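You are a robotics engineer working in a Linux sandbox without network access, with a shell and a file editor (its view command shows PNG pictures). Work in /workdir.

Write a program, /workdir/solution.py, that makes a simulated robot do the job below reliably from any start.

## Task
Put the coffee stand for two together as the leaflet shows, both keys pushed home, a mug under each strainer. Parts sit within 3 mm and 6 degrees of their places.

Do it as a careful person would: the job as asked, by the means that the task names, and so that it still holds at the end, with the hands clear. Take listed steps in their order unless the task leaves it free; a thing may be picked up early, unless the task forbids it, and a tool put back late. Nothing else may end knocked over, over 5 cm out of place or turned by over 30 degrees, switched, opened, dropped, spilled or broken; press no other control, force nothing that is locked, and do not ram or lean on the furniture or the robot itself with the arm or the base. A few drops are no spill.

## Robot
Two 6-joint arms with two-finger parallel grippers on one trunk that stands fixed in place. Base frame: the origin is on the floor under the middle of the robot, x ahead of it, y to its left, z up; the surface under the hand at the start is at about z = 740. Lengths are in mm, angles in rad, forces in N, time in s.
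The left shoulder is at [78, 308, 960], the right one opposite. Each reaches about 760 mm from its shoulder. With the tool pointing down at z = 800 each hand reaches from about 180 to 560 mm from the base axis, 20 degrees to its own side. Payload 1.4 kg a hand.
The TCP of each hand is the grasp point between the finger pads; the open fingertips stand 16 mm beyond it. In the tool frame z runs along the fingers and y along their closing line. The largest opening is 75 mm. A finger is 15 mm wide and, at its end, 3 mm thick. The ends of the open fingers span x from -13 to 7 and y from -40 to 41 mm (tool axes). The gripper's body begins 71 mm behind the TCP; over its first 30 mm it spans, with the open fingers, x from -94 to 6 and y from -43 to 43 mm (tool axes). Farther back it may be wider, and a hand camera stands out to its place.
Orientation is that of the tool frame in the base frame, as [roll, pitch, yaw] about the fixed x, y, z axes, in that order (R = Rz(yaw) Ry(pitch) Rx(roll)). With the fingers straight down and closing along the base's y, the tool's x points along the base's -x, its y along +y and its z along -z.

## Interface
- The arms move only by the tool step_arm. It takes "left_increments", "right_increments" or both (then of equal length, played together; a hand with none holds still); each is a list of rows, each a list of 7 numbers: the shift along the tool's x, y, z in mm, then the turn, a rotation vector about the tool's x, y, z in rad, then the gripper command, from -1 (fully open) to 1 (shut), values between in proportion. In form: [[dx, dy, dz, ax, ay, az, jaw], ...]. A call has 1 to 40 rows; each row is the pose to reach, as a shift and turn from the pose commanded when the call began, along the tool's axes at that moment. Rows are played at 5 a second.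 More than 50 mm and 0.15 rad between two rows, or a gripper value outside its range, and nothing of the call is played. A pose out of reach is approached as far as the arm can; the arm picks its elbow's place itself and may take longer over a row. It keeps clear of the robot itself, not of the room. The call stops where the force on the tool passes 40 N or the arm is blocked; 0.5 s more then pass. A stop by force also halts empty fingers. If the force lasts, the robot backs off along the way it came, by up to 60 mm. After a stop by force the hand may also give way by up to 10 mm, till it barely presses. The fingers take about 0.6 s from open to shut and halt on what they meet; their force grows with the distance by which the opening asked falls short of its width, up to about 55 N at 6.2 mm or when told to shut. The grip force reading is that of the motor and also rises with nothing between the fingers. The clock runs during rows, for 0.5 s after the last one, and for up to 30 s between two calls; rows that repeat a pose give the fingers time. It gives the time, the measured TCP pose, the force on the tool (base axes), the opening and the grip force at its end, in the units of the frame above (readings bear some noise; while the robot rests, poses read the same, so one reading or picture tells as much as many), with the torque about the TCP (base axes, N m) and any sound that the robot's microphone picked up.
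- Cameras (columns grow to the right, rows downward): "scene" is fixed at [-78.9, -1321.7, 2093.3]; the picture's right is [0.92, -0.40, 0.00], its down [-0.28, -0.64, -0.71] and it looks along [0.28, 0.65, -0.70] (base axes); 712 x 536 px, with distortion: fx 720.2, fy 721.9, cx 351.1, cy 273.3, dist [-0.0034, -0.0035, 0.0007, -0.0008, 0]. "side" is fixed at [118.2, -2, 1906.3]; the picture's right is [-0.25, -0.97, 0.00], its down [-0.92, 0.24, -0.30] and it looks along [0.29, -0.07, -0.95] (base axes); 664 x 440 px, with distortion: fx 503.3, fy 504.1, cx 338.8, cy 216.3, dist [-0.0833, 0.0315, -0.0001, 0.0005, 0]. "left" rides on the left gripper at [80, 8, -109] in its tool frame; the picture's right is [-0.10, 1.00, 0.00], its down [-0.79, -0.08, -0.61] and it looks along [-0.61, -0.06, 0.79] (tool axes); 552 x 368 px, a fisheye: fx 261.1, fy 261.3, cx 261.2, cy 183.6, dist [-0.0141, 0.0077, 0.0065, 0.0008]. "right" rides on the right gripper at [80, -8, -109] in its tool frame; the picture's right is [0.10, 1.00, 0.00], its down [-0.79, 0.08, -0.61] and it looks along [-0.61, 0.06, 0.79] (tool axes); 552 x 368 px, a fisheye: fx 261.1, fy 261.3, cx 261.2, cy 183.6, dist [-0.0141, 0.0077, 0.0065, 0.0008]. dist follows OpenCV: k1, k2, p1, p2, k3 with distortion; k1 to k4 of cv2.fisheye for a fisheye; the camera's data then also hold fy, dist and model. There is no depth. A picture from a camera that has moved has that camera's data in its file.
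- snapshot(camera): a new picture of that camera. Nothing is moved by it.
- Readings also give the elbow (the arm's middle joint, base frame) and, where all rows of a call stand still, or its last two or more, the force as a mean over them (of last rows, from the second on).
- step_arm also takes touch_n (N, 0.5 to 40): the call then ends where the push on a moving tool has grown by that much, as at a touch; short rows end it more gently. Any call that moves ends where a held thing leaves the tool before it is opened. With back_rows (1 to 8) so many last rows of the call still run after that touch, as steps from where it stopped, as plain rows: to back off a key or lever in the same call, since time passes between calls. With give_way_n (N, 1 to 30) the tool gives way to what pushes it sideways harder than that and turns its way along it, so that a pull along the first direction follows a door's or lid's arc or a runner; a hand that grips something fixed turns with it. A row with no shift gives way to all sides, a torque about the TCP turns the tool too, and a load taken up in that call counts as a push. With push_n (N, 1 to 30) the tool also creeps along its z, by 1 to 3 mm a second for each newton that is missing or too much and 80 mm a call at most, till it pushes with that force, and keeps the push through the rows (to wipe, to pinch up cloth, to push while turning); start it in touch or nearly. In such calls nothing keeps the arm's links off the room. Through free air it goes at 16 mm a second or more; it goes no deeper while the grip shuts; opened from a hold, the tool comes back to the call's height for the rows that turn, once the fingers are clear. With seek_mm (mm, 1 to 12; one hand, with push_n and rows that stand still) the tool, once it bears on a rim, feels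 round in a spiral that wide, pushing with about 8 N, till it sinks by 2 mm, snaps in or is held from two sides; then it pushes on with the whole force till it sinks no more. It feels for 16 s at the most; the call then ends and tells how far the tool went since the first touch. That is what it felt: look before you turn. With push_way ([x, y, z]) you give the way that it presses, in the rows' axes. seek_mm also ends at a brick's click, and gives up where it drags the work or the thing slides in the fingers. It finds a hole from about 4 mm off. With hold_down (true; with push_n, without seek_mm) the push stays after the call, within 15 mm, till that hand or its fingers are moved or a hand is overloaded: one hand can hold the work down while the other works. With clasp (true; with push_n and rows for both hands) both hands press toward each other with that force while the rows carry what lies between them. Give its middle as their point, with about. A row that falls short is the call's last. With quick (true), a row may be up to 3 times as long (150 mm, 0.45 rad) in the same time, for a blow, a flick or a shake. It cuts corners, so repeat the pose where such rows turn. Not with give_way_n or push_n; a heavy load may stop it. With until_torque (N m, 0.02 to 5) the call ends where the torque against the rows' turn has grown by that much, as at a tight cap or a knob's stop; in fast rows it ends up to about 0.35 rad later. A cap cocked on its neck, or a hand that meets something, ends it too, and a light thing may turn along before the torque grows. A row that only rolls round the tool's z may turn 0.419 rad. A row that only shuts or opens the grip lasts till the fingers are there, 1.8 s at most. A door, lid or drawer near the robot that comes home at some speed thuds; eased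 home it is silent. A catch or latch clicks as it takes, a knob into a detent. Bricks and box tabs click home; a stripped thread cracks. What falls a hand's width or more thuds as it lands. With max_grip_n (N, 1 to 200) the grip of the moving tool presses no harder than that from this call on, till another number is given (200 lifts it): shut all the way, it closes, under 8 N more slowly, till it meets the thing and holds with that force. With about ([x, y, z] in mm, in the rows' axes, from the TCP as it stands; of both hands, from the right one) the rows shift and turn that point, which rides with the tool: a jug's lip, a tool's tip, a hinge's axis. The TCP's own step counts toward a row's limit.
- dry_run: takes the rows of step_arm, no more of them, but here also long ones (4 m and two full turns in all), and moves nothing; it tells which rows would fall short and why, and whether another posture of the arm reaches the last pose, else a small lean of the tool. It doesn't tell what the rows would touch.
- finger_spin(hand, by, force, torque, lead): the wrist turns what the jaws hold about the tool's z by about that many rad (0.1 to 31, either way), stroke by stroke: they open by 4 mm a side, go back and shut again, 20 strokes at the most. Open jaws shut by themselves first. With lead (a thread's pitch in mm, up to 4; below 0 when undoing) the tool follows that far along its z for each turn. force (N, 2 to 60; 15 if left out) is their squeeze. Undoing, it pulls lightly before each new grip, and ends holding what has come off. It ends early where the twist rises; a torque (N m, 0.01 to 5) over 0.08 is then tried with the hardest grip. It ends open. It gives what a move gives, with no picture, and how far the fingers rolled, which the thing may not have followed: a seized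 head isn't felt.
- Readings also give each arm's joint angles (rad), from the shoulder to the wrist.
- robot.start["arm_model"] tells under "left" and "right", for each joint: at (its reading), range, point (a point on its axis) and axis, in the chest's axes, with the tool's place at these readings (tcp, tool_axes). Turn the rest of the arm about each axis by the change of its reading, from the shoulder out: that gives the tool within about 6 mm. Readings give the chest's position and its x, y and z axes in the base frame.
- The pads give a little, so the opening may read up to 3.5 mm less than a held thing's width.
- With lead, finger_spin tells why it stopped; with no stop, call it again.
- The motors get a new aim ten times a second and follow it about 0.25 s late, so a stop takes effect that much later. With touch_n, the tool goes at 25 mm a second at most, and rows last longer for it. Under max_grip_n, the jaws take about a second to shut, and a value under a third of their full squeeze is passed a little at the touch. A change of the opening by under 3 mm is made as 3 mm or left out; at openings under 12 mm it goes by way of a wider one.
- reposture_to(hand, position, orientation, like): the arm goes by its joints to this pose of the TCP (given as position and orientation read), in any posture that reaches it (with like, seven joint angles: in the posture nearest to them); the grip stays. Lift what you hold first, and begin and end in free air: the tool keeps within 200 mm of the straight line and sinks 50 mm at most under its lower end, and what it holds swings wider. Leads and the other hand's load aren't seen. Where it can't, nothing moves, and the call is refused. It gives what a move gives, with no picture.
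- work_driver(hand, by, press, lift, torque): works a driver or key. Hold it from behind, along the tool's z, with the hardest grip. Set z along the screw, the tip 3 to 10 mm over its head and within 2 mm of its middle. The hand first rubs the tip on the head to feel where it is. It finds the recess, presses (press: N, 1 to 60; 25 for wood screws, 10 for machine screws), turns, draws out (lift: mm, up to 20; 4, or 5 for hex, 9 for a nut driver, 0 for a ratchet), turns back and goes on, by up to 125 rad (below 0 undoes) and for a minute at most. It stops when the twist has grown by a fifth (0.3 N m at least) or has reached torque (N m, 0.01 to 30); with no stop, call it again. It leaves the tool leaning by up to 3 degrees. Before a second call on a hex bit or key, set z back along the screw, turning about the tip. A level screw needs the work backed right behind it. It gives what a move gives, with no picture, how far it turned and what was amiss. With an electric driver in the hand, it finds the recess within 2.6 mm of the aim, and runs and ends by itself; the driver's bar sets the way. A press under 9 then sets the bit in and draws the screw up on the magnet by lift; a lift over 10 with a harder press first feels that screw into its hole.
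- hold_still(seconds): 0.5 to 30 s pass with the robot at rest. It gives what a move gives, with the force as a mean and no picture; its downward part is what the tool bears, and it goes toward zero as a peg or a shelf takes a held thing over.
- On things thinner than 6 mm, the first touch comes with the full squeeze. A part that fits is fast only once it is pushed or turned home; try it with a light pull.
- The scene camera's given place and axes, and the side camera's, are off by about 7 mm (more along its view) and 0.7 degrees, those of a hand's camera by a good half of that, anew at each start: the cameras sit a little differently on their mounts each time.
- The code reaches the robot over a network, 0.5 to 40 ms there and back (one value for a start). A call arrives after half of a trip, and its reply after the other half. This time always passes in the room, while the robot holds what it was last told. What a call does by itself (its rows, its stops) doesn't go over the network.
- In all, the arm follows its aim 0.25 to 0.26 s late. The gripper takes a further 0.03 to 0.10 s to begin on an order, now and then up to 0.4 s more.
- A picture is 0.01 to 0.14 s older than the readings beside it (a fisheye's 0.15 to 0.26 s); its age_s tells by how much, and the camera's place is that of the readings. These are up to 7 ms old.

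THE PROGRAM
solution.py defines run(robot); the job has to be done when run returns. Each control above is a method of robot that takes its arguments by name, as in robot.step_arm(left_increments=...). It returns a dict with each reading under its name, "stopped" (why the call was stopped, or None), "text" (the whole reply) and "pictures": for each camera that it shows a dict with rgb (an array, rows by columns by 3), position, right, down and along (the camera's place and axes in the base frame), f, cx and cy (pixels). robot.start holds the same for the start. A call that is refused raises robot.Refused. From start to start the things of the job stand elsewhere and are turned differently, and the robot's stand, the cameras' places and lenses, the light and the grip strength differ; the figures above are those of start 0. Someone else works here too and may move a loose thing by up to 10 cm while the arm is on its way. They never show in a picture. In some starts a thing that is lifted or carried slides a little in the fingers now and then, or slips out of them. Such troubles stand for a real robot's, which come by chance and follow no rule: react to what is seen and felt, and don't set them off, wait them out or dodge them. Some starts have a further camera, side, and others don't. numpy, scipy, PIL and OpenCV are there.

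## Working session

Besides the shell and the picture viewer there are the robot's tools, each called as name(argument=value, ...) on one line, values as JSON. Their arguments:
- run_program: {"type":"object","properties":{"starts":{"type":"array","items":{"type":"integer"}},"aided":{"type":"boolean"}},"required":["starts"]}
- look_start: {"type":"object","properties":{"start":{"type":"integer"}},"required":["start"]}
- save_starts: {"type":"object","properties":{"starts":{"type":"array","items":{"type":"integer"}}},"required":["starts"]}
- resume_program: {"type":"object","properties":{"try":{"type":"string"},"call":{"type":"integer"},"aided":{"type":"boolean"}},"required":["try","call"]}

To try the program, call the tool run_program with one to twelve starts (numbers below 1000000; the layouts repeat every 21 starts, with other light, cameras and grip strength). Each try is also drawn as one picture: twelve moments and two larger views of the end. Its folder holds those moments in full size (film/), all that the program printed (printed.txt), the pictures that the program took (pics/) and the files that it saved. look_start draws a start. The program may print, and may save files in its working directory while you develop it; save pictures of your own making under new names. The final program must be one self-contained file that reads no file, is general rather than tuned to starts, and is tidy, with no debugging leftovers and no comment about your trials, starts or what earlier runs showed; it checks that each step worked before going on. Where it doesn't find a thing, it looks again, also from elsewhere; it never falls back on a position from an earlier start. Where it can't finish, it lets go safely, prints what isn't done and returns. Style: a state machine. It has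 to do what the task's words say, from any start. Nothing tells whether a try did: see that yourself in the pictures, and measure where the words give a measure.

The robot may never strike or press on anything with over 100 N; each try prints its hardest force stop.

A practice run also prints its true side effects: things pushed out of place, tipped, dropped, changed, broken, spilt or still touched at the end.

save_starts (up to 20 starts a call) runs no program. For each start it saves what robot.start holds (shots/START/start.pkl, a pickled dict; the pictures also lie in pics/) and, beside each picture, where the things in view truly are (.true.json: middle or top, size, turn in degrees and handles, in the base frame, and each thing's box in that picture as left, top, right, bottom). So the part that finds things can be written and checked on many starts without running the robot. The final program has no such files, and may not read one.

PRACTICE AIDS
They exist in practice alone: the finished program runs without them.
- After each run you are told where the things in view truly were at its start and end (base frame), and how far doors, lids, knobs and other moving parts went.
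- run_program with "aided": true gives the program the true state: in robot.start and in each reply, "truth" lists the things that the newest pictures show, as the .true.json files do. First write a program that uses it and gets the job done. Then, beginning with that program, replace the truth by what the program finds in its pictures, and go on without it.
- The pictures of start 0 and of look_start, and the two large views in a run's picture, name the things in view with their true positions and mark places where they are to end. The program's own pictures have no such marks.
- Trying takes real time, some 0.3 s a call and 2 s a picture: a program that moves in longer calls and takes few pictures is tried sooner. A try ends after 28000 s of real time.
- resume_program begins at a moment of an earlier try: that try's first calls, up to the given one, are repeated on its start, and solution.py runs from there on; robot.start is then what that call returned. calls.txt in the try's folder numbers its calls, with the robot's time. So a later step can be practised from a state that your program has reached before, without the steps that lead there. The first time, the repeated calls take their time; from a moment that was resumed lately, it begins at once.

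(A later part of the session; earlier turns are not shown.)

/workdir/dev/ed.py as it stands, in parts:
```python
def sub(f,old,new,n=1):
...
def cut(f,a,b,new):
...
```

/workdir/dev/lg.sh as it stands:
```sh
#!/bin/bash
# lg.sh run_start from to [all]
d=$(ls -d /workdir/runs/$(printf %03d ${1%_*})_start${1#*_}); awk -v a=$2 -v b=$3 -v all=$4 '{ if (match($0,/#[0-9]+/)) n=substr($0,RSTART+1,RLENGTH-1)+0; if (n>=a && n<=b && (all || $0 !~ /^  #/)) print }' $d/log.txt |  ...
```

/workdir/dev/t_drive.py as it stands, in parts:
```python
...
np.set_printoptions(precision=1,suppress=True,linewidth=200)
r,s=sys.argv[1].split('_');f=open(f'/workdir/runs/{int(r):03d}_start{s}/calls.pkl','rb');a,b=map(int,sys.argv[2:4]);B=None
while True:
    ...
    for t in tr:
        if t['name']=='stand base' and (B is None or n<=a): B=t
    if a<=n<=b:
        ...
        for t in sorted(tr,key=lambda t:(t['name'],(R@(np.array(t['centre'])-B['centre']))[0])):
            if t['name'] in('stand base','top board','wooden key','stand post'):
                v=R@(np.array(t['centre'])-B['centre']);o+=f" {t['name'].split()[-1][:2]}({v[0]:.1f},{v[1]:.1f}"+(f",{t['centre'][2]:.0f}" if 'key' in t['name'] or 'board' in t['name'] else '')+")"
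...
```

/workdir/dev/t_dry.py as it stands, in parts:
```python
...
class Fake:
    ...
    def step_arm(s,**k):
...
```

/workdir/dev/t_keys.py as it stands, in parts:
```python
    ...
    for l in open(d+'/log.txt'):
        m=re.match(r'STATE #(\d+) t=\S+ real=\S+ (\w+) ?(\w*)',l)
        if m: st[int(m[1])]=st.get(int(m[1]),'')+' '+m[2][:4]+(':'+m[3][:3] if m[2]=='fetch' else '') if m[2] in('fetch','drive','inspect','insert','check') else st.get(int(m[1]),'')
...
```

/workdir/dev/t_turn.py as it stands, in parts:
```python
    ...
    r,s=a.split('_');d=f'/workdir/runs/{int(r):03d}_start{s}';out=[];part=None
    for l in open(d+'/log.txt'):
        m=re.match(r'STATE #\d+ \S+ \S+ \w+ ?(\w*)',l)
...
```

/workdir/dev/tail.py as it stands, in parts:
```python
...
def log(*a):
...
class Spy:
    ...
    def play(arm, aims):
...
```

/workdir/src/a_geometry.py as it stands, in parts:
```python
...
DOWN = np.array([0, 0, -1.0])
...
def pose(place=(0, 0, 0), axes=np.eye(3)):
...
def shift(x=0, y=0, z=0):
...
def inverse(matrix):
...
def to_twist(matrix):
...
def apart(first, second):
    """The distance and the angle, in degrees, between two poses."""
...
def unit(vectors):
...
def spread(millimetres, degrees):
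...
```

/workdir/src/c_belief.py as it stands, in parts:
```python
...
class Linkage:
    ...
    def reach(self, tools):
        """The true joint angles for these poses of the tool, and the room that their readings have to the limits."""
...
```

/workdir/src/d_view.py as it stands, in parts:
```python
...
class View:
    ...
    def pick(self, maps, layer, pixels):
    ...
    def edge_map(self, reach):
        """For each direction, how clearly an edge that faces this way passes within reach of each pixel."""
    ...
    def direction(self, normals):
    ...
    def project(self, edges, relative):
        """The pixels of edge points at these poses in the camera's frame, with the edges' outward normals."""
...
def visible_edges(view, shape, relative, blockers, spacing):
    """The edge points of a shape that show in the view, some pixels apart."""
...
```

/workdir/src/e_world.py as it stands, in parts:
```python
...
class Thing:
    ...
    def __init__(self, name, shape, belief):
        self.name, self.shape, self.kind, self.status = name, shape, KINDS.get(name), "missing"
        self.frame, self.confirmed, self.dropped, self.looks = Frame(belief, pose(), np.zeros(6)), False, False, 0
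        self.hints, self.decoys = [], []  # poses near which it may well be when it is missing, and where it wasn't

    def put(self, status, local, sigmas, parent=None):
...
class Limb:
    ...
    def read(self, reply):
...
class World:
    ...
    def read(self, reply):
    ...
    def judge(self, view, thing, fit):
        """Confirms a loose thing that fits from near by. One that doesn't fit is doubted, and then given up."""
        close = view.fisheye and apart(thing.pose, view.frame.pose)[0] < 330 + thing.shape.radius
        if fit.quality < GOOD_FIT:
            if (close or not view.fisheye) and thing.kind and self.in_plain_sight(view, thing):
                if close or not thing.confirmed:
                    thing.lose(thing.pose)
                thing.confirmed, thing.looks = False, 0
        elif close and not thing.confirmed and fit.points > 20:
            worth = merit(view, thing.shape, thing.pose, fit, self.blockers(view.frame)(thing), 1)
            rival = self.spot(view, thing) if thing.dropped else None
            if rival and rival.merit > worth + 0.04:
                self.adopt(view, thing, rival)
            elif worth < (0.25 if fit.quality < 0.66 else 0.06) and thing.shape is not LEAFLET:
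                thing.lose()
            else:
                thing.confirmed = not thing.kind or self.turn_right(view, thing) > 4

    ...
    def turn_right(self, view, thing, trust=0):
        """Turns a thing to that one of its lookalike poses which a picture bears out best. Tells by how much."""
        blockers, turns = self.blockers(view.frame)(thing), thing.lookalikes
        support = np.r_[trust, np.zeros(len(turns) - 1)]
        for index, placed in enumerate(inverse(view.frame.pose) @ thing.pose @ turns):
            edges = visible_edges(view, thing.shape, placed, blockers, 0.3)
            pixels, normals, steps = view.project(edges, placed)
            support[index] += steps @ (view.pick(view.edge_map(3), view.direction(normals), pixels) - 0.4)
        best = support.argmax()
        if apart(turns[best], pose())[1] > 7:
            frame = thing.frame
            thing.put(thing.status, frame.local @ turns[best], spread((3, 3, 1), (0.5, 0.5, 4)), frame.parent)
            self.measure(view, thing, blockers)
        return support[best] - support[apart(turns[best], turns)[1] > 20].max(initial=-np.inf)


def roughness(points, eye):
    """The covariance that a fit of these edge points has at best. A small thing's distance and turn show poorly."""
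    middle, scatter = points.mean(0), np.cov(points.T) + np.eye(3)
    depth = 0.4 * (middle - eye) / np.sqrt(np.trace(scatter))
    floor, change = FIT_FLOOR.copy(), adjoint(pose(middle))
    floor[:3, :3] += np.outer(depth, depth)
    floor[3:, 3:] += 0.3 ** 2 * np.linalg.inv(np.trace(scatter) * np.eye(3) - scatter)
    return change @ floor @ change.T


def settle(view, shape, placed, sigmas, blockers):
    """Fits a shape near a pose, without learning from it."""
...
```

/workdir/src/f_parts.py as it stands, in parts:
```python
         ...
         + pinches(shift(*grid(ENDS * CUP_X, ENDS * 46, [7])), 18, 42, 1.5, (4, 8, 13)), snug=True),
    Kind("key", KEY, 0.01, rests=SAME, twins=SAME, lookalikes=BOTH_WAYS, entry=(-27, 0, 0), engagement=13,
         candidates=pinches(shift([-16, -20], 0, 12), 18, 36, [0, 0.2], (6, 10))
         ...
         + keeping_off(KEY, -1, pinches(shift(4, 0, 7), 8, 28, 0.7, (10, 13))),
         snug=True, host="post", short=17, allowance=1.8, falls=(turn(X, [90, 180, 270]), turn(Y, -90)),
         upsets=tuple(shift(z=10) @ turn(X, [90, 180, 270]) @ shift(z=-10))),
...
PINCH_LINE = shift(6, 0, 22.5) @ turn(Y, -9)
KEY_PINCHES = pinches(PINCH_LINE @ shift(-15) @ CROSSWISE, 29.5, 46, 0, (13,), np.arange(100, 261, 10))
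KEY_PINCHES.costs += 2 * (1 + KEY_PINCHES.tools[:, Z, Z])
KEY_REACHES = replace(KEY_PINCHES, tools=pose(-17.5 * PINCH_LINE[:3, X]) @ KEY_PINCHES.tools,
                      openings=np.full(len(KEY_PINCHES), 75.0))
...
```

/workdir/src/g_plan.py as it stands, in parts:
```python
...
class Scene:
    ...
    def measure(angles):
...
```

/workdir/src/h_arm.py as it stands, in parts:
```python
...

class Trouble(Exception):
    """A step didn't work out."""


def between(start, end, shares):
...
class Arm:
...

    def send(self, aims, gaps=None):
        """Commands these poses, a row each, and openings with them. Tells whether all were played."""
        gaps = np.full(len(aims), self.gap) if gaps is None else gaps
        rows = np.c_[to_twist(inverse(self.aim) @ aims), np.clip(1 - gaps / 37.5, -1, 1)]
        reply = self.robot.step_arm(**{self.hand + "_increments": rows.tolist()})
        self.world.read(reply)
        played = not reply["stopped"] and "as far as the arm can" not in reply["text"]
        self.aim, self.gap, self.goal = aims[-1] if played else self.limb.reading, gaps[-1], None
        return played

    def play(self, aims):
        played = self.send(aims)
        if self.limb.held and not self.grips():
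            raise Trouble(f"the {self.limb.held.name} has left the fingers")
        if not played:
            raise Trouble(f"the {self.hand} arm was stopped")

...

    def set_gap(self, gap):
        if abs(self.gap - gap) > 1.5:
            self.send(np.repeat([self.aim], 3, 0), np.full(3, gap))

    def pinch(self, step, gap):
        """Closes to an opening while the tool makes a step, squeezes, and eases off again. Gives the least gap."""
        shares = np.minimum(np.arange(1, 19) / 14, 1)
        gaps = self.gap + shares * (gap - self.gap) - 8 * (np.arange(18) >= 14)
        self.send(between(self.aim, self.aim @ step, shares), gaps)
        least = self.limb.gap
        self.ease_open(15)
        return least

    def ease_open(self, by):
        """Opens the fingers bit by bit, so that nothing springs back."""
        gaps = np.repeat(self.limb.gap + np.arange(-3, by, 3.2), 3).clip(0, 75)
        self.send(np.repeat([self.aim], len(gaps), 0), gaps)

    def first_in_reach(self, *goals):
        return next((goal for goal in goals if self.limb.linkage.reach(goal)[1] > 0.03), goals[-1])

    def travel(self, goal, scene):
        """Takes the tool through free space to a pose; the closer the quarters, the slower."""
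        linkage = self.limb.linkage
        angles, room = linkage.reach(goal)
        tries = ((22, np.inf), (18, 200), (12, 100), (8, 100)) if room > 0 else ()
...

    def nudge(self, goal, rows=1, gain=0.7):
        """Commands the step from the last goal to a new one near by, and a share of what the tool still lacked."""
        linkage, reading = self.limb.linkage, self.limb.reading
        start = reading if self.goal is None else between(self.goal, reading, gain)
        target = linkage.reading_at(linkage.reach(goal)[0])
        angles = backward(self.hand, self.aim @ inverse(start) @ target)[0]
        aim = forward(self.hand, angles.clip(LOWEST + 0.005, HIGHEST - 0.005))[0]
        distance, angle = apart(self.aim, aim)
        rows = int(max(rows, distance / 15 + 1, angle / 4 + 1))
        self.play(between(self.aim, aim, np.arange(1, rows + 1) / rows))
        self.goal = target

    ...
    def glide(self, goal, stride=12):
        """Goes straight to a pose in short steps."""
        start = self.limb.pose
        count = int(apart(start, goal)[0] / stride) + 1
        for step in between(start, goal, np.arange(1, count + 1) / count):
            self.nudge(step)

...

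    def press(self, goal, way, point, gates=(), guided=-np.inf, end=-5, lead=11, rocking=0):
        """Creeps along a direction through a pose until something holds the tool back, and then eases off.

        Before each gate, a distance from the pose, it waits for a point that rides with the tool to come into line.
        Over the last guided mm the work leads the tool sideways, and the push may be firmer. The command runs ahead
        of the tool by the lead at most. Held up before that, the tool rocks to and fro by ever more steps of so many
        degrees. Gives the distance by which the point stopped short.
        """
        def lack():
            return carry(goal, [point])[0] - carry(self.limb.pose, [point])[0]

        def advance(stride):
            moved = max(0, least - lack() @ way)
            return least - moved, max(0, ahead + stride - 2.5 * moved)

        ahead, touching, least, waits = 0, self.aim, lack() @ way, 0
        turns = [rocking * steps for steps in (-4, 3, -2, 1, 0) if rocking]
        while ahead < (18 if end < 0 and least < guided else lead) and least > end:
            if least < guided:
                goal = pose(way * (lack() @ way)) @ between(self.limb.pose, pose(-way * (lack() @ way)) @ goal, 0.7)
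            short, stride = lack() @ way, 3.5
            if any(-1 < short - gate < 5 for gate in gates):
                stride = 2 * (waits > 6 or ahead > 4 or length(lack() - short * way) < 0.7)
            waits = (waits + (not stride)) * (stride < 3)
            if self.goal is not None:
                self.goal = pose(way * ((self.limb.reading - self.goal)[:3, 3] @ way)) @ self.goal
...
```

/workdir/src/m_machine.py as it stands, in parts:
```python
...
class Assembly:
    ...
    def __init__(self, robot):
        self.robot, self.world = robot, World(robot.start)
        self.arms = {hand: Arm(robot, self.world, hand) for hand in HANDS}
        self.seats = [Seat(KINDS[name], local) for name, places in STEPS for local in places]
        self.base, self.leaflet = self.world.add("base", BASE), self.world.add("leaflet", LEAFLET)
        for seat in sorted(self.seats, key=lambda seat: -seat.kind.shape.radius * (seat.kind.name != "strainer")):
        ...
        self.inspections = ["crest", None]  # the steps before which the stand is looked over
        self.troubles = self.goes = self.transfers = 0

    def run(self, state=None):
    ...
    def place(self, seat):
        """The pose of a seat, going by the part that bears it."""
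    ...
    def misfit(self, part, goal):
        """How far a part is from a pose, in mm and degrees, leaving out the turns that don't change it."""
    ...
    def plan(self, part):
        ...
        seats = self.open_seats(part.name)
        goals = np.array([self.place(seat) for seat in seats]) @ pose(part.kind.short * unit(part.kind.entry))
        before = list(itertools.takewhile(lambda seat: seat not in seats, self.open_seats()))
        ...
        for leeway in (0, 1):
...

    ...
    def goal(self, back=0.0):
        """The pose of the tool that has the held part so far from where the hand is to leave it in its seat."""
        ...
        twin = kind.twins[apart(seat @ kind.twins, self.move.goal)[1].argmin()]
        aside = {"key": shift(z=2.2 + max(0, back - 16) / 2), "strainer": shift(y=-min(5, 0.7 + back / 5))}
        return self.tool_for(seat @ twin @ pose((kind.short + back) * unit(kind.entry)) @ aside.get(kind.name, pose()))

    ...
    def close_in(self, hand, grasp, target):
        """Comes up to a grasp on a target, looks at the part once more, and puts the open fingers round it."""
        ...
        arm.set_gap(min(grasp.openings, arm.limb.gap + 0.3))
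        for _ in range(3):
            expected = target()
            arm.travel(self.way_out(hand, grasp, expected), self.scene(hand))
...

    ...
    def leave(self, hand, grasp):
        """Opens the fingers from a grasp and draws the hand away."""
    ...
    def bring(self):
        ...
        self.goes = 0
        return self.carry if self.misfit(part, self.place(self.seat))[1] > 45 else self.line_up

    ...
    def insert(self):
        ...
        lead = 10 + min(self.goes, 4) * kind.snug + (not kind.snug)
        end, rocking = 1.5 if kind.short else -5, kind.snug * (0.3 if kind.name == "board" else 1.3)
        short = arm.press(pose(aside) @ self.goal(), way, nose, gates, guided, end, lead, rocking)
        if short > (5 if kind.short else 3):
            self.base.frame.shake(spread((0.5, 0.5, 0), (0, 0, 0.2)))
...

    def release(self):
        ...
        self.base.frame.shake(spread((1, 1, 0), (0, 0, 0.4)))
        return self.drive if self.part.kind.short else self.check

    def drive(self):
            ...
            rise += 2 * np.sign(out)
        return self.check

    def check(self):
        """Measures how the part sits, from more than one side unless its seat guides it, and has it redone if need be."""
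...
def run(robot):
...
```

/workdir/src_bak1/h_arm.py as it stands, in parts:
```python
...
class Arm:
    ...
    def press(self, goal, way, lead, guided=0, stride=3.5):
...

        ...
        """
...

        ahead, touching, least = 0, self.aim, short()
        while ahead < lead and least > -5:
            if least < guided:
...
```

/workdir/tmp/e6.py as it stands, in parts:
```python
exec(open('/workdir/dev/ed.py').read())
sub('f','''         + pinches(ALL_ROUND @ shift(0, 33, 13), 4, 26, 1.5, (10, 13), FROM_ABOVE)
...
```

```bash
cd /workdir; W=190 dev/lg.sh 19_17 837 866 all | grep -E "LOOK|key|TRUTH|STATE" | sed -E 's/ sd \[[^]]*\]//' ; python3 dev/t_drive.py 19_17 842 868 | sed -E 's/ba\([^)]*\) //' | cut -c1-170
```

```text
LOOK #837 left 3.0s boa:0.78/476 lea:0.74/146 pos:0.71/95 pos:0.74/82 mug:0.87/53 mug:0.81/42 key:0.84/33 key:0.80/28 bas:0.78/21 | 
 key held in base [169. 0.6 231.9 0.5 -0.2 -179.8] off grasp [0.3 -0. 0.4 0.1 1.6 0.1]
 TRUTH [169. 0. 241.] yaw -180.0 tilt 1 est-truth [-0.1 0.6 0.9] base [445.0, -250.0] -90.0
STATE #837 t=1009 real=1286 line_up key
LOOK #841 right 1.8s lea:0.87/119 bas:0.67/84 key:0.61/68 | 
 key held in base [163.1 -0.1 225.1 1.6 -0.6 -179.7] off grasp [-0.1 0. 0.5 0.2 0.9 0.1]
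 TRUTH [163. 0. 235.] yaw -180.0 tilt 1 est-truth [-0. 0. 0.1] base [445.0, -250.0] -90.0
LOOK #842 left 1.7s boa:0.77/476 lea:0.73/146 pos:0.70/94 pos:0.71/81 mug:0.88/55 mug:0.79/43 key:0.79/28 key:0.84/25 bas:0.81/21 | 
 key held in base [163.1 -0.1 225.1 1.9 -0.7 -179.7] off grasp [-0.1 0. 0.6 0.2 0.7 0.2]
 TRUTH [163. 0. 235.] yaw -180.0 tilt 1 est-truth [-0.1 0. 0.1] base [445.0, -250.0] -90.0
STATE #842 t=1012 real=1292 insert key
LOOK #857 right 3.6s lea:0.87/119 bas:0.73/75 key:0.54/54 boa:0.24/49 pos:0.71/16 | 
 key held in base [141.9 -0. 224.6 -2.2 -0.4 179.8] off grasp [-0.1 -0. 0.4 0.2 -0.5 0.2]
 TRUTH [141. 0. 235.] yaw -180.0 tilt 1 est-truth [0.6 -0.1 -0.4] base [445.0, -250.0] -90.0
LOOK #858 left 2.4s boa:0.68/452 lea:0.74/146 pos:0.22/92 pos:0.34/73 mug:0.88/55 mug:0.76/43 key:0.36/28 key:0.65/22 bas:0.75/21 | 
 key held in base [142. -0. 225. -2.3 -0.4 179.9] off grasp [-0.4 0. 0.8 0.2 -0.6 0.2]
 TRUTH [141. 0. 235.] yaw -180.0 tilt 1 est-truth [0.8 -0.1 0.] base [445.0, -250.0] -90.0
STATE #858 t=1023 real=1310 release key
STATE #866 t=1033 real=1320 drive key
842 snapshot  po(-125.0,0.0) po(125.0,-0.0) bo(0.0,0.0,955) ke(-125.0,1.0,972) ke(163.0,-0.0,975)
843 r 1 j0 g17.0 f55.7 [173.9   1.1 228.3] [-0.2 -2.9 -1.7]  po(-125.0,0.0) po(125.0,-0.0) bo(0.0,0.0,955) ke(-125.0,1.0,972) ke(159.0,-0.0,974)
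844 r 1 j0 g17.0 f54.7 [172.3   1.4 228.3] [ 0.1  0.3 -0.1]  po(-125.0,0.0) po(125.0,-0.0) bo(0.0,0.0,955) ke(-125.0,1.0,972) ke(157.0,1.0,974)
845 r 1 j0 g17.0 f54.9 [170.3   1.9 227.6] [0.2 0.8 0.6]  po(-125.0,0.0) po(125.0,-0.0) bo(0.0,0.0,955) ke(-125.0,1.0,972) ke(156.0,1.0,973)
846 r 1 j0 g17.0 f54.8 [170.3   1.8 227.6] [0.4 1.4 1.7]  po(-125.0,0.0) po(125.0,-0.0) bo(0.0,0.0,955) ke(-125.0,1.0,972) ke(156.0,1.0,973)
847 r 1 j0 g17.0 f54.9 [169.5   2.  228.2] [0.7 0.5 0.2]  po(-125.0,0.0) po(125.0,-0.0) bo(0.0,0.0,955) ke(-125.0,1.0,972) ke(155.0,1.0,973)
848 r 1 j0 g17.0 f54.9 [169.5   2.  228.2] [-0.1  1.5 -0.1]  po(-125.0,0.0) po(125.0,-0.0) bo(0.0,0.0,955) ke(-125.0,1.0,972) ke(155.0,1.0,973)
849 r 1 j0 g17.0 f54.6 [169.4   1.6 228.2] [-0.1  1.3  1.2]  po(-125.0,0.0) po(125.0,-0.0) bo(0.0,0.0,955) ke(-125.0,1.0,972) ke(155.0,1.0,973)
850 r 1 j0 g17.0 f54.6 [167.2   1.2 228.4] [ 0.3  2.  -0.2]  po(-125.0,0.0) po(125.0,-0.0) bo(0.0,0.0,955) ke(-125.0,1.0,972) ke(153.0,-0.0,974)
851 r 1 j0 g17.0 f55.3 [164.    0.9 228.7] [0.2 1.6 1.4]  po(-125.0,0.0) po(125.0,-0.0) bo(0.0,0.0,955) ke(-125.0,1.0,972) ke(150.0,-0.0,974)
852 r 1 j0 g17.0 f55.1 [161.8   0.9 228.6] [ 0.   0.6 -0.3]  po(-126.0,0.0) po(124.0,-0.0) bo(-2.0,0.0,955) ke(-127.0,1.0,972) ke(147.0,-0.0,974)
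853 r 1 j0 g17.0 f55.0 [158.3   1.  228.9] [0.5 1.1 0.3]  po(-127.0,0.0) po(123.0,-0.0) bo(-4.0,0.0,955) ke(-130.0,1.0,972) ke(144.0,-0.0,974)
854 r 1 j0 g17.0 f54.8 [155.    0.6 229. ] [ 1.9 -6.8 -3.3]  po(-129.0,0.0) po(121.0,-0.0) bo(-7.0,0.0,956) ke(-133.0,1.0,972) ke(141.0,-0.0,975)
855 r 2 j0 g17.0 f54.8 [155.1   0.6 229.2] [ 0.2 -1.  -1.3]  po(-129.0,0.0) po(121.0,-0.0) bo(-7.0,0.0,956) ke(-133.0,1.0,972) ke(141.0,-0.0,975)
856 r 1 j0 g17.0 f54.9 [155.1   0.6 229.1] [ 0.4 -2.3 -2. ]  po(-129.0,0.0) po(121.0,-0.0) bo(-7.0,0.0,956) ke(-133.0,1.0,972) ke(141.0,-0.0,975)
857 snapshot  po(-129.0,0.0) po(121.0,-0.0) bo(-7.0,0.0,956) ke(-133.0,1.0,972) ke(141.0,-0.0,975)
858 snapshot  po(-129.0,0.0) po(121.0,-0.0) bo(-7.0,0.0,956) ke(-133.0,1.0,972) ke(141.0,-0.0,975)
859 r 12 j24 g23.2 f0.1 [155.6   1.1 231.9] [ 0.9 -1.4 -0.3]  po(-125.0,0.0) po(124.0,-0.0) bo(-1.0,0.0,955) ke(-126.0,1.0,972) ke(208.0,55.0,763)
860 r 3 j36 g36.2 f0.0 [155.7   1.2 231.9] [ 0.4 -1.5  0.5]  po(-125.0,0.0) po(124.0,-0.0) bo(-1.0,0.0,955) ke(-126.0,1.0,972) ke(227.0,71.0,749)
861 r 1 j36 g36.2 f0.1 [149.6   0.8 231.8] [-0.3 -0.7 -1.4]  po(-125.0,0.0) po(124.0,-0.0) bo(-1.0,0.0,955) ke(-126.0,1.0,972) ke(227.0,71.0,749)
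862 r 1 j36 g36.2 f0.0 [143.9   0.8 231.2] [ 1.  -5.6 -2.1]  po(-125.0,0.0) po(124.0,-0.0) bo(-1.0,0.0,955) ke(-126.0,1.0,972) ke(227.0,71.0,749)
863 r 1 j36 g36.2 f0.1 [138.2   0.6 231.8] [ 1.  -1.6 -0.5]  po(-125.0,0.0) po(124.0,-0.0) bo(-1.0,0.0,955) ke(-126.0,1.0,972) ke(227.0,71.0,749)
864 r 1 j36 g36.2 f0.0 [133.1   1.7 231.3] [-0.7 -2.6  0. ]  po(-125.0,0.0) po(124.0,-0.0) bo(-1.0,0.0,955) ke(-126.0,1.0,972) ke(227.0,71.0,749)
865 r 2 j36 g36.2 f0.0 [114.7   1.4 231.2] [0.4 3.2 0.9]  po(-125.0,0.0) po(124.0,-0.0) bo(-1.0,0.0,955) ke(-126.0,1.0,972) ke(227.0,71.0,749)
866 r 2 j36 g36.2 f0.0 [ 98.5   1.5 230.6] [0.1 4.2 0.6]  po(-125.0,0.0) po(124.0,-0.0) bo(-1.0,0.0,955) ke(-126.0,1.0,972) ke(227.0,71.0,749)
867 l 14 j75 g75.0 f0.0 [-392.6   69.5  284.5] [3.  5.9 1.7]  po(-125.0,0.0) po(124.0,-0.0) bo(-1.0,0.0,955) ke(-126.0,1.0,972) ke(227.0,71.0,749)
868 l 13 j75 g75.0 f0.0 [-751.5 -245.8  267.7] [-3.1  3.1  2.4]  po(-125.0,0.0) po(124.0,-0.0) bo(-1.0,0.0,955) ke(-126.0,1.0,972) ke(227.0,71.0,749)
```

```bash
cd /workdir; cat > dev/t_keyin.py <<'EOF'
# t_keyin.py run.. : for each key insertion: true height on the way, sway and depth at the end
import sys,glob,pickle,re,numpy as np
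def calls(f):
    f=open(f,'rb')
    while True:
        try: yield pickle.load(f)
        except EOFError: return
for d in [d for r in sys.argv[1:] for d in sorted(glob.glob(f'/workdir/runs/{int(r):03d}_start*'))]:
    S=[(int(m[1]),m[2],m[3]) for m in (re.match(r'STATE #(\d+) t=\S+ real=\S+ (\w+) ?(\w*)',l) for l in open(d+'/log.txt')) if m]
    T={n:rep.get('truth') for n,_,_,rep in calls(d+'/calls.pkl')}
    def at(n,B):
        tr=T.get(n) or [];tr=tr if isinstance(tr,list) else tr.get('things',[]);y=np.radians(B['yaw']);u=np.array([np.cos(y),np.sin(y),0])
        b=[(np.array(t['centre'])-B['centre'])@u for t in tr if t['name']=='top board']
        k=[((np.array(t['centre'])-B['centre'])@u,t['centre'][2],t['tilt']) for t in tr if t['name']=='wooden key' and t['centre'][2]>960]
        return (b or [np.nan])[0],k
    for i,(n,s,p) in enumerate(S[:-2]):
        if s=='insert' and p=='key':
            B=[t for m in sorted(T) if m<=n and T[m] for t in (T[m] if isinstance(T[m],list) else T[m]['things']) if t['name']=='stand base'][-1]
            b,k=at(n,B)
            if not k: continue
            side=np.sign(max(k,key=lambda e:abs(e[0]))[0]);o=[]
            for m in range(n+1,S[i+1][0]+2):
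                b,k=at(m,B);k=[e for e in k if e[0]*side>0]
                if k: o.append((k[0][0]*side-125,k[0][1]-972,-b*side,k[0][2]))
            if len(o)<3: continue
            o=np.array(o);j=np.abs(o[:-1,0]-23).argmin()
            print(d[-11:].replace('_start',' '),n,S[i+1][1][:4],'z@23 %.0f'%o[j,1],'end s %.0f z %.0f sway %.0f tilt %.0f'%tuple(o[-2]),'after s %.0f sway %.0f'%(o[-1,0],o[-1,2]))
EOF
python3 dev/t_keyin.py 18 19 | awk '{printf "%s%s", $0, (NR%2?" | ":"\n")}'
```

```text
018 12 670 rele z@23 2 end s 18 z 1 sway 3 tilt 2 after s 18 sway 0 | 018 12 798 rele z@23 1 end s 17 z 1 sway 4 tilt 1 after s 22 sway -0
018 13 885 rele z@23 2 end s 15 z 1 sway 0 tilt 0 after s 15 sway 0 | 018 13 1025 rele z@23 1 end s 19 z 1 sway -0 tilt 2 after s 18 sway -0
018 16 889 rele z@23 1 end s 15 z 1 sway 1 tilt 1 after s 15 sway 1 | 018 16 1029 rele z@23 1 end s 17 z 1 sway -0 tilt 2 after s 16 sway -0
018 19 942 rele z@23 2 end s 17 z 1 sway 1 tilt 1 after s 16 sway 0 | 018 19 1079 rele z@23 1 end s 18 z 1 sway -0 tilt 0 after s 18 sway -0
018 20 901 rele z@23 2 end s 15 z 1 sway 0 tilt 1 after s 14 sway 0 | 018 20 1039 rele z@23 1 end s 20 z 1 sway -0 tilt 0 after s 19 sway -0
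/018 4 987 rele z@23 1 end s 19 z 1 sway 3 tilt 1 after s 23 sway -0 | /018 4 1123 rele z@23 0 end s 18 z 1 sway 0 tilt 1 after s 17 sway 0
/018 7 777 rele z@23 3 end s 19 z 2 sway 1 tilt 4 after s 19 sway 0 | /018 7 860 rele z@23 1 end s 16 z 1 sway 5 tilt 2 after s 19 sway -0
/019 0 854 rele z@23 1 end s 17 z 0 sway 0 tilt 2 after s 18 sway 0 | /019 0 985 rele z@23 2 end s 18 z 1 sway -0 tilt 1 after s 16 sway -0
/019 1 838 rele z@23 1 end s 18 z 1 sway -0 tilt 0 after s 18 sway -0 | /019 1 926 rele z@23 1 end s 18 z 1 sway 0 tilt 1 after s 17 sway 0
019 14 738 rele z@23 1 end s 18 z 1 sway 0 tilt 0 after s 19 sway 0 | 019 14 871 rele z@23 1 end s 18 z 1 sway 3 tilt 2 after s 18 sway -0
019 15 960 rele z@23 1 end s 18 z 1 sway 0 tilt 0 after s 18 sway 0 | 019 15 1046 rele z@23 1 end s 18 z 2 sway 5 tilt 0 after s 17 sway -0
019 17 628 rele z@23 1 end s 18 z 1 sway 0 tilt 1 after s 18 sway 0 | 019 17 842 rele z@23 2 end s 16 z 3 sway 7 tilt 1 after s 16 sway 7
019 17 1109 rele z@23 3 end s 17 z 3 sway 6 tilt 2 after s 17 sway 6 | 019 17 1344 rele z@23 1 end s 16 z 1 sway -0 tilt 1 after s 16 sway -1
019 18 1713 rele z@23 2 end s 17 z 1 sway 4 tilt 1 after s 15 sway 0 | 019 18 1908 line z@23 4 end s 18 z 6 sway -0 tilt 3 after s 16 sway -0
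019 18 1930 line z@23 12 end s 19 z 12 sway -0 tilt 6 after s 19 sway -0 | 019 18 1949 line z@23 11 end s 19 z 11 sway -0 tilt 6 after s 19 sway -0
019 18 1968 line z@23 9 end s 19 z 8 sway -0 tilt 6 after s 20 sway -0 | 019 18 1987 line z@23 2 end s 22 z 1 sway 7 tilt 2 after s 23 sway 7
019 18 2025 rele z@23 5 end s 23 z 4 sway 7 tilt 2 after s 23 sway 7 | /019 2 1212 rele z@23 3 end s 15 z 1 sway 1 tilt 1 after s 15 sway 1
/019 2 1342 rele z@23 2 end s 19 z 1 sway -0 tilt 1 after s 18 sway -0 | /019 3 924 rele z@23 2 end s 17 z 1 sway 1 tilt 2 after s 16 sway 0
/019 3 1058 rele z@23 1 end s 19 z 1 sway -0 tilt 2 after s 18 sway -0 | /019 6 677 rele z@23 2 end s 17 z 2 sway 6 tilt 2 after s 18 sway 1
/019 6 812 rele z@23 0 end s 16 z 0 sway 2 tilt 1 after s 14 sway 1 | /019 8 722 rele z@23 1 end s 17 z 1 sway -0 tilt 2 after s 17 sway -1
/019 8 810 rele z@23 0 end s 19 z 1 sway 1 tilt 0 after s 18 sway 1 | /019 9 759 rele z@23 1 end s 15 z 1 sway 1 tilt 3 after s 15 sway -0
/019 9 847 rele z@23 2 end s 17 z 1 sway 5 tilt 2 after s 18 sway 0 | 
```

```bash
cd /workdir; cat dev/ed.py; cat > tmp/e1.py <<'EOF'
exec(open('/workdir/dev/ed.py').read())
# --- arm
cut('h','    def send(self, aims, gaps=None):','    def play(self, aims):','''    def send(self, aims, gaps=None, **options):
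        """Commands these poses, and openings with them, in a row each if they allow. Tells whether all were played."""
        starts = np.concatenate([self.aim[None], aims[:-1]])
        distance, angle = apart(starts, aims)
        counts = np.maximum(distance / 48, angle / 8).astype(int) + 1
        aims = np.concatenate([between(*leg, np.arange(1, count + 1) / count) for *leg, count in zip(starts, aims, counts)])
        gaps = np.repeat(np.broadcast_to(self.gap if gaps is None else gaps, counts.shape), counts)
        rows = np.c_[to_twist(inverse(self.aim) @ aims), np.clip(1 - gaps / 37.5, -1, 1)]
        reply = self.robot.step_arm(**{self.hand + "_increments": rows.tolist()}, **options)
        self.world.read(reply)
        played = not reply["stopped"] and "as far as the arm can" not in reply["text"]
        self.aim, self.gap, self.goal = aims[-1] if played else self.limb.reading, gaps[-1], None
        return played

''')
cut('h','    def set_gap(self, gap):','    def first_in_reach','''    def set_gap(self, gap):
        if abs(self.gap - gap) > 1.5:
            self.send(np.repeat([self.aim], 3, 0), gap, max_grip_n=FULL_GRIP)

    def close_during(self, step, gap):
        """Narrows the opening while the tool makes a step."""
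        shares = np.arange(1, 15) / 14
        self.send(between(self.aim, self.aim @ step, shares), self.gap + shares * (gap - self.gap), max_grip_n=LIGHT_GRIP)

    def pinch(self, width):
        """Shuts the fingers, no harder than it takes to get them to a width, and eases off. Gives the least gap."""
        for force in (LIGHT_GRIP, 12, FULL_GRIP):
            self.send(np.repeat([self.aim], 8, 0), 0, max_grip_n=force)
            if self.limb.gap < width:
                break
        least = self.limb.gap
        self.ease_open(12)
        return least

    def ease_open(self, by):
        """Opens the fingers bit by bit, so that nothing springs back."""
        gaps = np.repeat(self.limb.gap + np.arange(-3, by, 3.2), 3).clip(0, 75)
        self.send(np.repeat([self.aim], len(gaps), 0), gaps)

''')
sub('h','class Trouble(Exception):','''LIGHT_GRIP, FULL_GRIP = 3, 200


class Trouble(Exception):''')
sub('h','''        linkage, reading = self.limb.linkage, self.limb.reading
''','''        linkage, reading = self.limb.linkage, self.limb.reading
        if (apart(self.limb.pose, goal) > np.array((70, 22))).any():
            raise Trouble(f"the {self.hand} hand isn't lined up with its work")
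''')
sub('h','''        count = int(apart(start, goal)[0] / stride) + 1
''','''        distance, angle = apart(start, goal)
        count = int(distance / stride) + 1 if angle < 22 else 1
''')
sub('h','(18 if end < 0 and least < guided else lead)','(18 if way @ DOWN > 0.5 and least < guided else lead)')
# --- turn evidence
sub('e','''        self.hints, self.decoys = [], []''','''        self.evidence = 0  # how well pictures have borne out which way it is turned
        self.hints, self.decoys = [], []''')
sub('e','thing.confirmed, thing.looks = False, 0\n\n    def taken','thing.confirmed, thing.looks, thing.evidence = False, 0, 0\n\n    def taken')
cut('e','        support = np.r_[trust, np.zeros(len(turns) - 1)]','\n\ndef roughness','''        support = np.zeros(len(turns))
        for index, placed in enumerate(inverse(view.frame.pose) @ thing.pose @ turns):
            edges = visible_edges(view, thing.shape, placed, blockers, 0.3)
            pixels, normals, steps = view.project(edges, placed)
            support[index] = steps @ (view.pick(view.edge_map(3), view.direction(normals), pixels) - 0.4)
        best = support.argmax() * (support.max() > support[0] + trust + (thing.evidence if thing.status == "held" else 0))
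        if apart(turns[best], pose())[1] > 7:
            frame, thing.evidence = thing.frame, 0
            thing.put(thing.status, frame.local @ turns[best], spread((3, 3, 1), (0.5, 0.5, 4)), frame.parent)
            self.measure(view, thing, blockers)
        lead = support[best] - support[apart(turns[best], turns)[1] > 20].max(initial=-np.inf)
        thing.evidence += max(0, lead)
        return lead
''')
# --- keys
sub('f','entry=(-27, 0, 0), engagement=13,','entry=(-27, 0, 0), engagement=18,')
sub('f','short=17, allowance=1.8','short=12, allowance=1.8')
sub('m','@ pose(part.kind.short * unit(part.kind.entry))','@ pose(1.4 * part.kind.short * unit(part.kind.entry))')
sub('m','shift(z=2.2 + max(0, back - 16) / 2)','shift(z=1.3 + max(0, back - 19) / 2)')
sub('m','shift(y=-min(5, 0.7 + back / 5))','shift(y=-min(5, back / 5))')
sub('m','        return self.carry if self.misfit(part, self.place(self.seat))[1] > 45 else self.line_up','        return self.carry if self.misfit(part, self.place(self.seat))[1] > 20 else self.line_up')
EOF
python3 tmp/e1.py; grep -n "def apart" -A8 src/a_geometry.py
```

```text
def sub(f,old,new,n=1):
    f='/workdir/src/'+[x for x in __import__('os').listdir('/workdir/src') if x.startswith(f)][0];s=open(f).read()
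    assert s.count(old)>=1,('missing',f,old[:70]);assert n==0 or s.count(old)==n,('many',f,s.count(old),old[:70]);open(f,'w').write(s.replace(old,new))
def cut(f,a,b,new):
    f='/workdir/src/'+[x for x in __import__('os').listdir('/workdir/src') if x.startswith(f)][0];s=open(f).read()
    assert s.count(a)==1,('start',s.count(a),a);i=s.index(a);j=s.index(b,i+1) if b else len(s);open(f,'w').write(s[:i]+new+s[j:])
80:def apart(first, second):
81-    """The distance and the angle, in degrees, between two poses."""
82-    step = inverse(first) @ second
83-    cosine = (np.trace(step[..., :3, :3], axis1=-2, axis2=-1) - 1) / 2
84-    return length(step[..., :3, 3]), np.degrees(np.arccos(cosine.clip(-1, 1)))
85-
86-
87-def length(vectors):
88-    return np.linalg.norm(vectors, axis=-1)
```

```bash
cd /workdir; cat > tmp/e2.py <<'EOF'
exec(open('/workdir/dev/ed.py').read())
sub('f','entry=(-27, 0, 0), engagement=18,','entry=(-27, 0, 0), engagement=13,')
sub('f','short=12, allowance=1.8','short=17, allowance=1.8')
sub('m','@ pose(1.4 * part.kind.short * unit(part.kind.entry))','@ pose(part.kind.short * unit(part.kind.entry))')
sub('m','shift(z=1.3 + max(0, back - 19) / 2)','shift(z=1.3 + max(0, back - 14) / 2)')
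sub('h','''        if (apart(self.limb.pose, goal) > np.array((70, 22))).any():
            raise Trouble(f"the {self.hand} hand isn't lined up with its work")
''','''        self.require_near(goal, 70)
''')
sub('h','''        distance, angle = apart(start, goal)
        count = int(distance / stride) + 1 if angle < 22 else 1
''','''        self.require_near(goal, 140)
        count = int(apart(start, goal)[0] / stride) + 1
''')
sub('h','''    def nudge(self''','''    def require_near(self, goal, distance):
        """Fine moves aren't checked against the things round the arm, so they have to be small."""
        if (apart(self.limb.pose, goal) > np.array((distance, 24))).any():
            raise Trouble(f"the {self.hand} hand isn't lined up with its work")

    def nudge(self''')
sub('h','self.send(np.repeat([self.aim], 8, 0), 0, max_grip_n=force)','self.send(np.repeat([self.aim], 4, 0), 0, max_grip_n=force)')
sub('h','gates=(), guided=-np.inf, end=-5, lead=11','gates=(), guided=-np.inf, lead=11')
sub('h','and least > end:','and least > -5:')
sub('m','''        end, rocking = 1.5 if kind.short else -5, kind.snug * (0.3 if kind.name == "board" else 1.3)
        short = arm.press(pose(aside) @ self.goal(), way, nose, gates, guided, end, lead, rocking)
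        if short > (5 if kind.short else 3):''','''        rocking = kind.snug * (0.3 if kind.name == "board" else 1.3)
        short = arm.press(pose(aside) @ self.goal(), way, nose, gates, guided, lead, rocking)
        if short > (self.goes - 3 if kind.short else 3):''')
sub('m','return self.drive if self.part.kind.short else self.check','return self.check')
cut('m','        for _ in range(3):\n            self.close_in(hand, KEY_REACHES','        return self.check\n\n    def check','''        reach, pinch = KEY_REACHES[best], KEY_PINCHES[best]
        for _ in range(3):
            self.close_in(hand, reach, lambda: self.place(seat) @ shift(z=rise))
            arm.close_during(inverse(reach.tools) @ pinch.tools, pinch.widths + 9)
            arm.settle(self.place(seat) @ shift(z=rise) @ pinch.tools, 1.2)
            out = arm.pinch(pinch.widths + 1.5) - pinch.widths
            self.leave(hand, replace(pinch, openings=np.clip(out + 46, 46, 75)))
            if out > -5:
                part.put("fitted", seat.local @ shift(x=-max(0, out)), spread((3, 0.5, 0.5), 1), self.base.frame)
            if -5 < out < 1.5:
                break
            rise += 2 * np.sign(out)
        self.pushes += 1
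        if self.pushes < 12:
            self.doubted += [other for other in self.seats if other.part and other.kind.short and other not in self.doubted]
''')
sub('m','self.troubles = self.goes = self.transfers = 0','self.troubles = self.goes = self.transfers = self.pushes = 0')
sub('f','CROSSWISE, 29.5, 46, 0, (13,)','CROSSWISE, 30.7, 46, 0, (13,)')
EOF
python3 tmp/e2.py; grep -n "def drive" -A36 src/m_machine.py | head -5; W=170 dev/lg.sh 19_9 1380 1700 | sed -E 's/ sd \[[^]]*\]//' | grep -A200 "release strainer" | tail -62
```

```text
450:    def drive(self):
451-        """Pushes a key home by pinching its head against the tenon, which leaves the stand where it is."""
452-        part, seat, options = self.part, self.seat, []
453-        seat.goes += 1
454-        scene = Scene([thing for thing in self.world.present() if thing is not part])
```

```bash
cd /workdir; grep -n "def drive" -A36 src/m_machine.py; grep -nE "^(STATE|PLAN|TROUBLE|!!|Trace)" runs/019_start9/log.txt | sed -E 's/ +/ /g; s/real=[0-9]+ //; s/^[0-9]+://; s/STATE //' | cut -c1-130 | tail -22
```

```text
450:    def drive(self):
451-        """Pushes a key home by pinching its head against the tenon, which leaves the stand where it is."""
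452-        part, seat, options = self.part, self.seat, []
453-        seat.goes += 1
454-        scene = Scene([thing for thing in self.world.present() if thing is not part])
455-        scene.leeway = 1
456-        for hand in HANDS:
457-            linkage, costs = self.world.limbs[hand].linkage, KEY_PINCHES.costs
458-            for grasps in (KEY_REACHES, KEY_PINCHES):
459-                tools = self.place(seat) @ grasps.tools
460-                costs = costs + np.maximum(posture_costs(linkage, scene, tools, hand_balls(hand, grasps.openings)),
461-                                           exit_costs(linkage, scene, tools, grasps)[0])
462-            options.append((costs.min(), hand, costs.argmin()))
463-        cost, hand, best = min(options)
464-        if not np.isfinite(cost):
465-            raise Trouble("no way to push the key home")
466-        arm, self.move, rise = self.arms[hand], Move(cost, hand, KEY_PINCHES[best], "seat", self.place(seat)), 0
467-        self.park(OTHER[hand])
468-        reach, pinch = KEY_REACHES[best], KEY_PINCHES[best]
469-        for _ in range(3):
470-            self.close_in(hand, reach, lambda: self.place(seat) @ shift(z=rise))
471-            arm.close_during(inverse(reach.tools) @ pinch.tools, pinch.widths + 9)
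472-            arm.settle(self.place(seat) @ shift(z=rise) @ pinch.tools, 1.2)
473-            out = arm.pinch(pinch.widths + 1.5) - pinch.widths
474-            self.leave(hand, replace(pinch, openings=np.clip(out + 46, 46, 75)))
475-            if out > -5:
476-                part.put("fitted", seat.local @ shift(x=-max(0, out)), spread((3, 0.5, 0.5), 1), self.base.frame)
477-            if -5 < out < 1.5:
478-                break
479-            rise += 2 * np.sign(out)
480-        self.pushes += 1
481-        if self.pushes < 12:
482-            self.doubted += [other for other in self.seats if other.part and other.kind.short and other not in self.doubted]
483-        return self.check
484-
485-    def check(self):
486-        """Measures how the part sits, from more than one side unless its seat guides it, and has it redone if need be."""
#1146 t=1372 release strainer
#1153 t=1379 check strainer
#1162 t=1394 choose strainer
PLAN strainer 1.5s right w12 tcp[ -2.1 -72.4 89.8] z[ 0.34 -0.17 -0.93] > stop [ 414.2 -371.9 766.8] cost 6.4
#1165 t=1402 fetch strainer
#1189 t=1427 carry strainer
PLAN strainer 0.5s right w12 tcp[ -2. -75.1 90.3] z[ 0.33 -0.12 -0.94] > stop [ 414.2 -371.9 766.8] cost 5.2
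#1191 t=1428 set_down strainer
PLAN strainer 0.2s right w12 tcp[ 1.8 -77. 87.1] z[-0.38 0.64 -0.66] > seat [444.9 109.6 892.5] cost 1.7
#1220 t=1454 fetch strainer
#1243 t=1476 carry strainer
PLAN strainer 0.1s right w12 tcp[ 0.8 -80.2 89.3] z[-0.35 0.64 -0.68] > seat [444.6 109.9 892.4] cost 0.8
#1252 t=1495 bring strainer
#1261 t=1514 line_up strainer
#1269 t=1519 insert strainer
#1297 t=1540 release strainer
#1304 t=1549 check strainer
TROUBLE the strainer sits badly
#1319 t=1576 recover strainer
#1319 t=1576 choose strainer
#1322 t=1584 locate strainer
#1486 t=1975 give_up strainer
```

```bash
cd /workdir; W=200 dev/lg.sh 19_9 1243 1335 | sed -E 's/ sd \[[^]]*\]//; s/ base \[.*$//' | awk '/LOOK/{ $0=gensub(/ (pos|mug|dis|key|cre|lea|bas):[0-9.\/]+/,"","g")} {print}' | cut -c1-150 | head -70
```

```text
STATE #1243 t=1476 real=1812 carry strainer
LOOK #1245 right 2.4s str:0.44/88 boa:0.75/60 str:0.71/34 | 
 strainer held in
 TRUTH [431. -57. 157.] yaw 16.0 tilt 1 est-truth [1.6 0.6 -0.8]
LOOK #1249 left 2.5s str:0.67/196 | strainer~6
 strainer held in
 TRUTH [432. -57. 157.] yaw 16.0 tilt 1 est-truth [-2.1 3.8 -2.9]
LOOK #1250 right 2.3s str:0.37/90 boa:0.65/21 | 
 strainer held in
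 TRUTH [432. -57. 157.] yaw 16.0 tilt 1 est-truth [-1.9 3.6 -3.]
PLAN strainer 0.1s right w12 tcp[0.8 -80.2 89.3] z[-0.35 0.64 -0.68] > seat [444.6 109.9 892.4] cost 0.8
STATE #1252 t=1495 real=1838 bring strainer
LOOK #1257 right 4.7s boa:0.67/363 str:0.69/148 str:0.51/85 | stra
 strainer held in
 TRUTH [-55. -34. 282.] yaw 0.0 tilt 3 est-truth [-0.9 3.1 -0.]
LOOK #1261 left 2.2s str:0.76/191 boa:0.72/122 str:0.78/34 | 
 strainer held in
 TRUTH [-55. -34. 282.] yaw -1.0 tilt 3 est-truth [-1.2 3.3 -0.1]
STATE #1261 t=1514 real=1866 line_up strainer
LOOK #1268 right 2.8s boa:0.66/353 str:0.63/145 str:0.57/91 | 
 strainer held in
 TRUTH [-56. -29. 243.] yaw 0.0 tilt 1 est-truth [-0.7 2.6 0.5]
LOOK #1269 left 2.6s str:0.82/191 boa:0.75/76 str:0.71/18 | 
 strainer held in
 TRUTH [-56. -29. 243.] yaw 0.0 tilt 1 est-truth [-0.5 2.6 0.6]
STATE #1269 t=1519 real=1876 insert strainer
LOOK #1296 right 3.9s boa:0.64/281 str:0.53/118 str:0.50/71 | 
 strainer held in
 TRUTH [-57. -24. 197.] yaw 0.0 tilt 0 est-truth [-0.1 2.6 -0.]
LOOK #1297 left 3.4s str:0.83/119 str:0.87/99 boa:0.77/60 | 
 strainer held in
 TRUTH [-57. -24. 197.] yaw 0.0 tilt 0 est-truth [0.1 2.7 -0.1]
STATE #1297 t=1540 real=1914 release strainer
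STATE #1304 t=1549 real=1927 check strainer
LOOK #1306 right 2.1s boa:0.69/264 str:0.61/129 str:0.53/108 | 
 strainer fitted in
 TRUTH [-57. -24. 197.] yaw 0.0 tilt 0 est-truth [-1.3 1. -2.2]
LOOK #1311 left 1.6s boa:0.66/220 str:0.62/154 str:0.77/116 | 
 strainer fitted in
 TRUTH [-57. -24. 197.] yaw 0.0 tilt 0 est-truth [-1.4 2.5 -2.4]
LOOK #1315 left 1.6s boa:0.64/378 str:0.61/142 str:0.41/112 | 
 strainer fitted in
 TRUTH [-57. -24. 197.] yaw 0.0 tilt 0 est-truth [-1.4 2.4 -2.4]
LOOK #1319 left 1.7s boa:0.67/217 str:0.58/241 str:0.83/128 | 
 strainer fitted in
 TRUTH [-57. -24. 197.] yaw 0.0 tilt 0 est-truth [-1.3 2. -2.]
TROUBLE the strainer sits badly
STATE #1319 t=1576 real=1950 recover strainer
STATE #1319 t=1576 real=1950 choose strainer
LOOK #1322 side 1.0s boa:0.79/101 str:0.89/52 str:0.92/44 | 
 strainer loose in
 TRUTH [-57. -24. 197.] yaw 0.0 tilt 0 est-truth [-1.3 2. -2.]
STATE #1322 t=1584 real=1956 locate strainer
LOOK #1325 left 2.7s boa:0.70/222 str:0.45/151 str:0.65/56 | strainer:loose>mi
LOOK #1330 right 2.2s | 
LOOK #1334 left 2.3s | 
```

```bash
cd /workdir; export OMP_NUM_THREADS=1; python3 dev/zoom.py 3 480 19_9:1296,1306,1311,1315,1319,1325; W=200 dev/lg.sh 19_9 1296 1326 | grep "in base" | cut -c1-120; grep -n "STRAINER" -B1 -A10 src/b_shapes.py | head -50
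```

```text
 strainer held in base [-57.4 1. 152.2 0.5 0.3 0.2] sd [1.12 1.31 0.55 0.45 0.7 0.46] off grasp [0. 0.5 -0.7 0.1 0.9 0.5
 strainer held in base [-57. 1.1 152.1 0.5 0.1 0.1] sd [0.83 0.59 0.34 0.34 0.53 0.41] off grasp [0.1 0.4 -0.8 -0.1 0.9 
 strainer fitted in base [-60.3 -1.2 149.8 -0.2 3.2 -1.4] sd [1.34 1.46 0.65 0.51 0.9 0.63]
 strainer fitted in base [-60.4 -0.1 149.4 -0.8 3.2 -1.4] sd [1.01 0.6 0.34 0.37 0.66 0.5]
 strainer fitted in base [-60.4 -0.1 149.4 -0.8 3.2 -1.4] sd [1.01 0.6 0.34 0.37 0.66 0.5]
 strainer fitted in base [-59.6 -0.4 149.8 -0.5 2.2 -1.] sd [0.81 0.49 0.31 0.34 0.57 0.37]
 strainer loose in base [-59.6 -0.4 149.8 -0.5 2.2 -0.9] sd [0.8 0.49 0.31 0.34 0.56 0.36]
193-    [Bore(circle(25, 62), (0, 0, -59), through=False)])
194:STRAINER = Shape(
195-    "white", [loft(circle(42, 70), circle(42, 74)), rod((0, -52, 84), (0, -86, 84), 6, 16)],
196-    [Bore(circle(31.6, 74), (0, 0, -4), through=False)],
197-    [loft(*[circle(r, z, corners=20) for r, z in ((33, 70), (25.5, 27), (10.5, 0))])])
198-RACK = Shape(
199-    "table", [], [Bore(circle(37, 97, side * 47.5), (0, 0, -12)) for side in SIDES],
200-    [box((-98, 98), (-47, 47), (85, 97)), box((-98, -86), (-47, 47), (0, 85)), box((86, 98), (-47, 47), (0, 85))])
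201-HOLDER = Shape("table", [], [], [box((-45, 45), (5, 15), (0, 20)), box((-45, 45), (-15, -5), (0, 20)),
202-                                 box((-56, 56), (-15, 15), (0, 3.5))])
203-BATTENS = Shape("table", [], [], [box(x, (105, 205), (0, 11.5)) for x in ((-105, -95), (-18, 18), (95, 105))])
204-LEAFLET = Shape("white", [carry(shift(z=4.5) @ turn(X, 59), box((-210, 210), (0, 297), (-2, 0)))])
```

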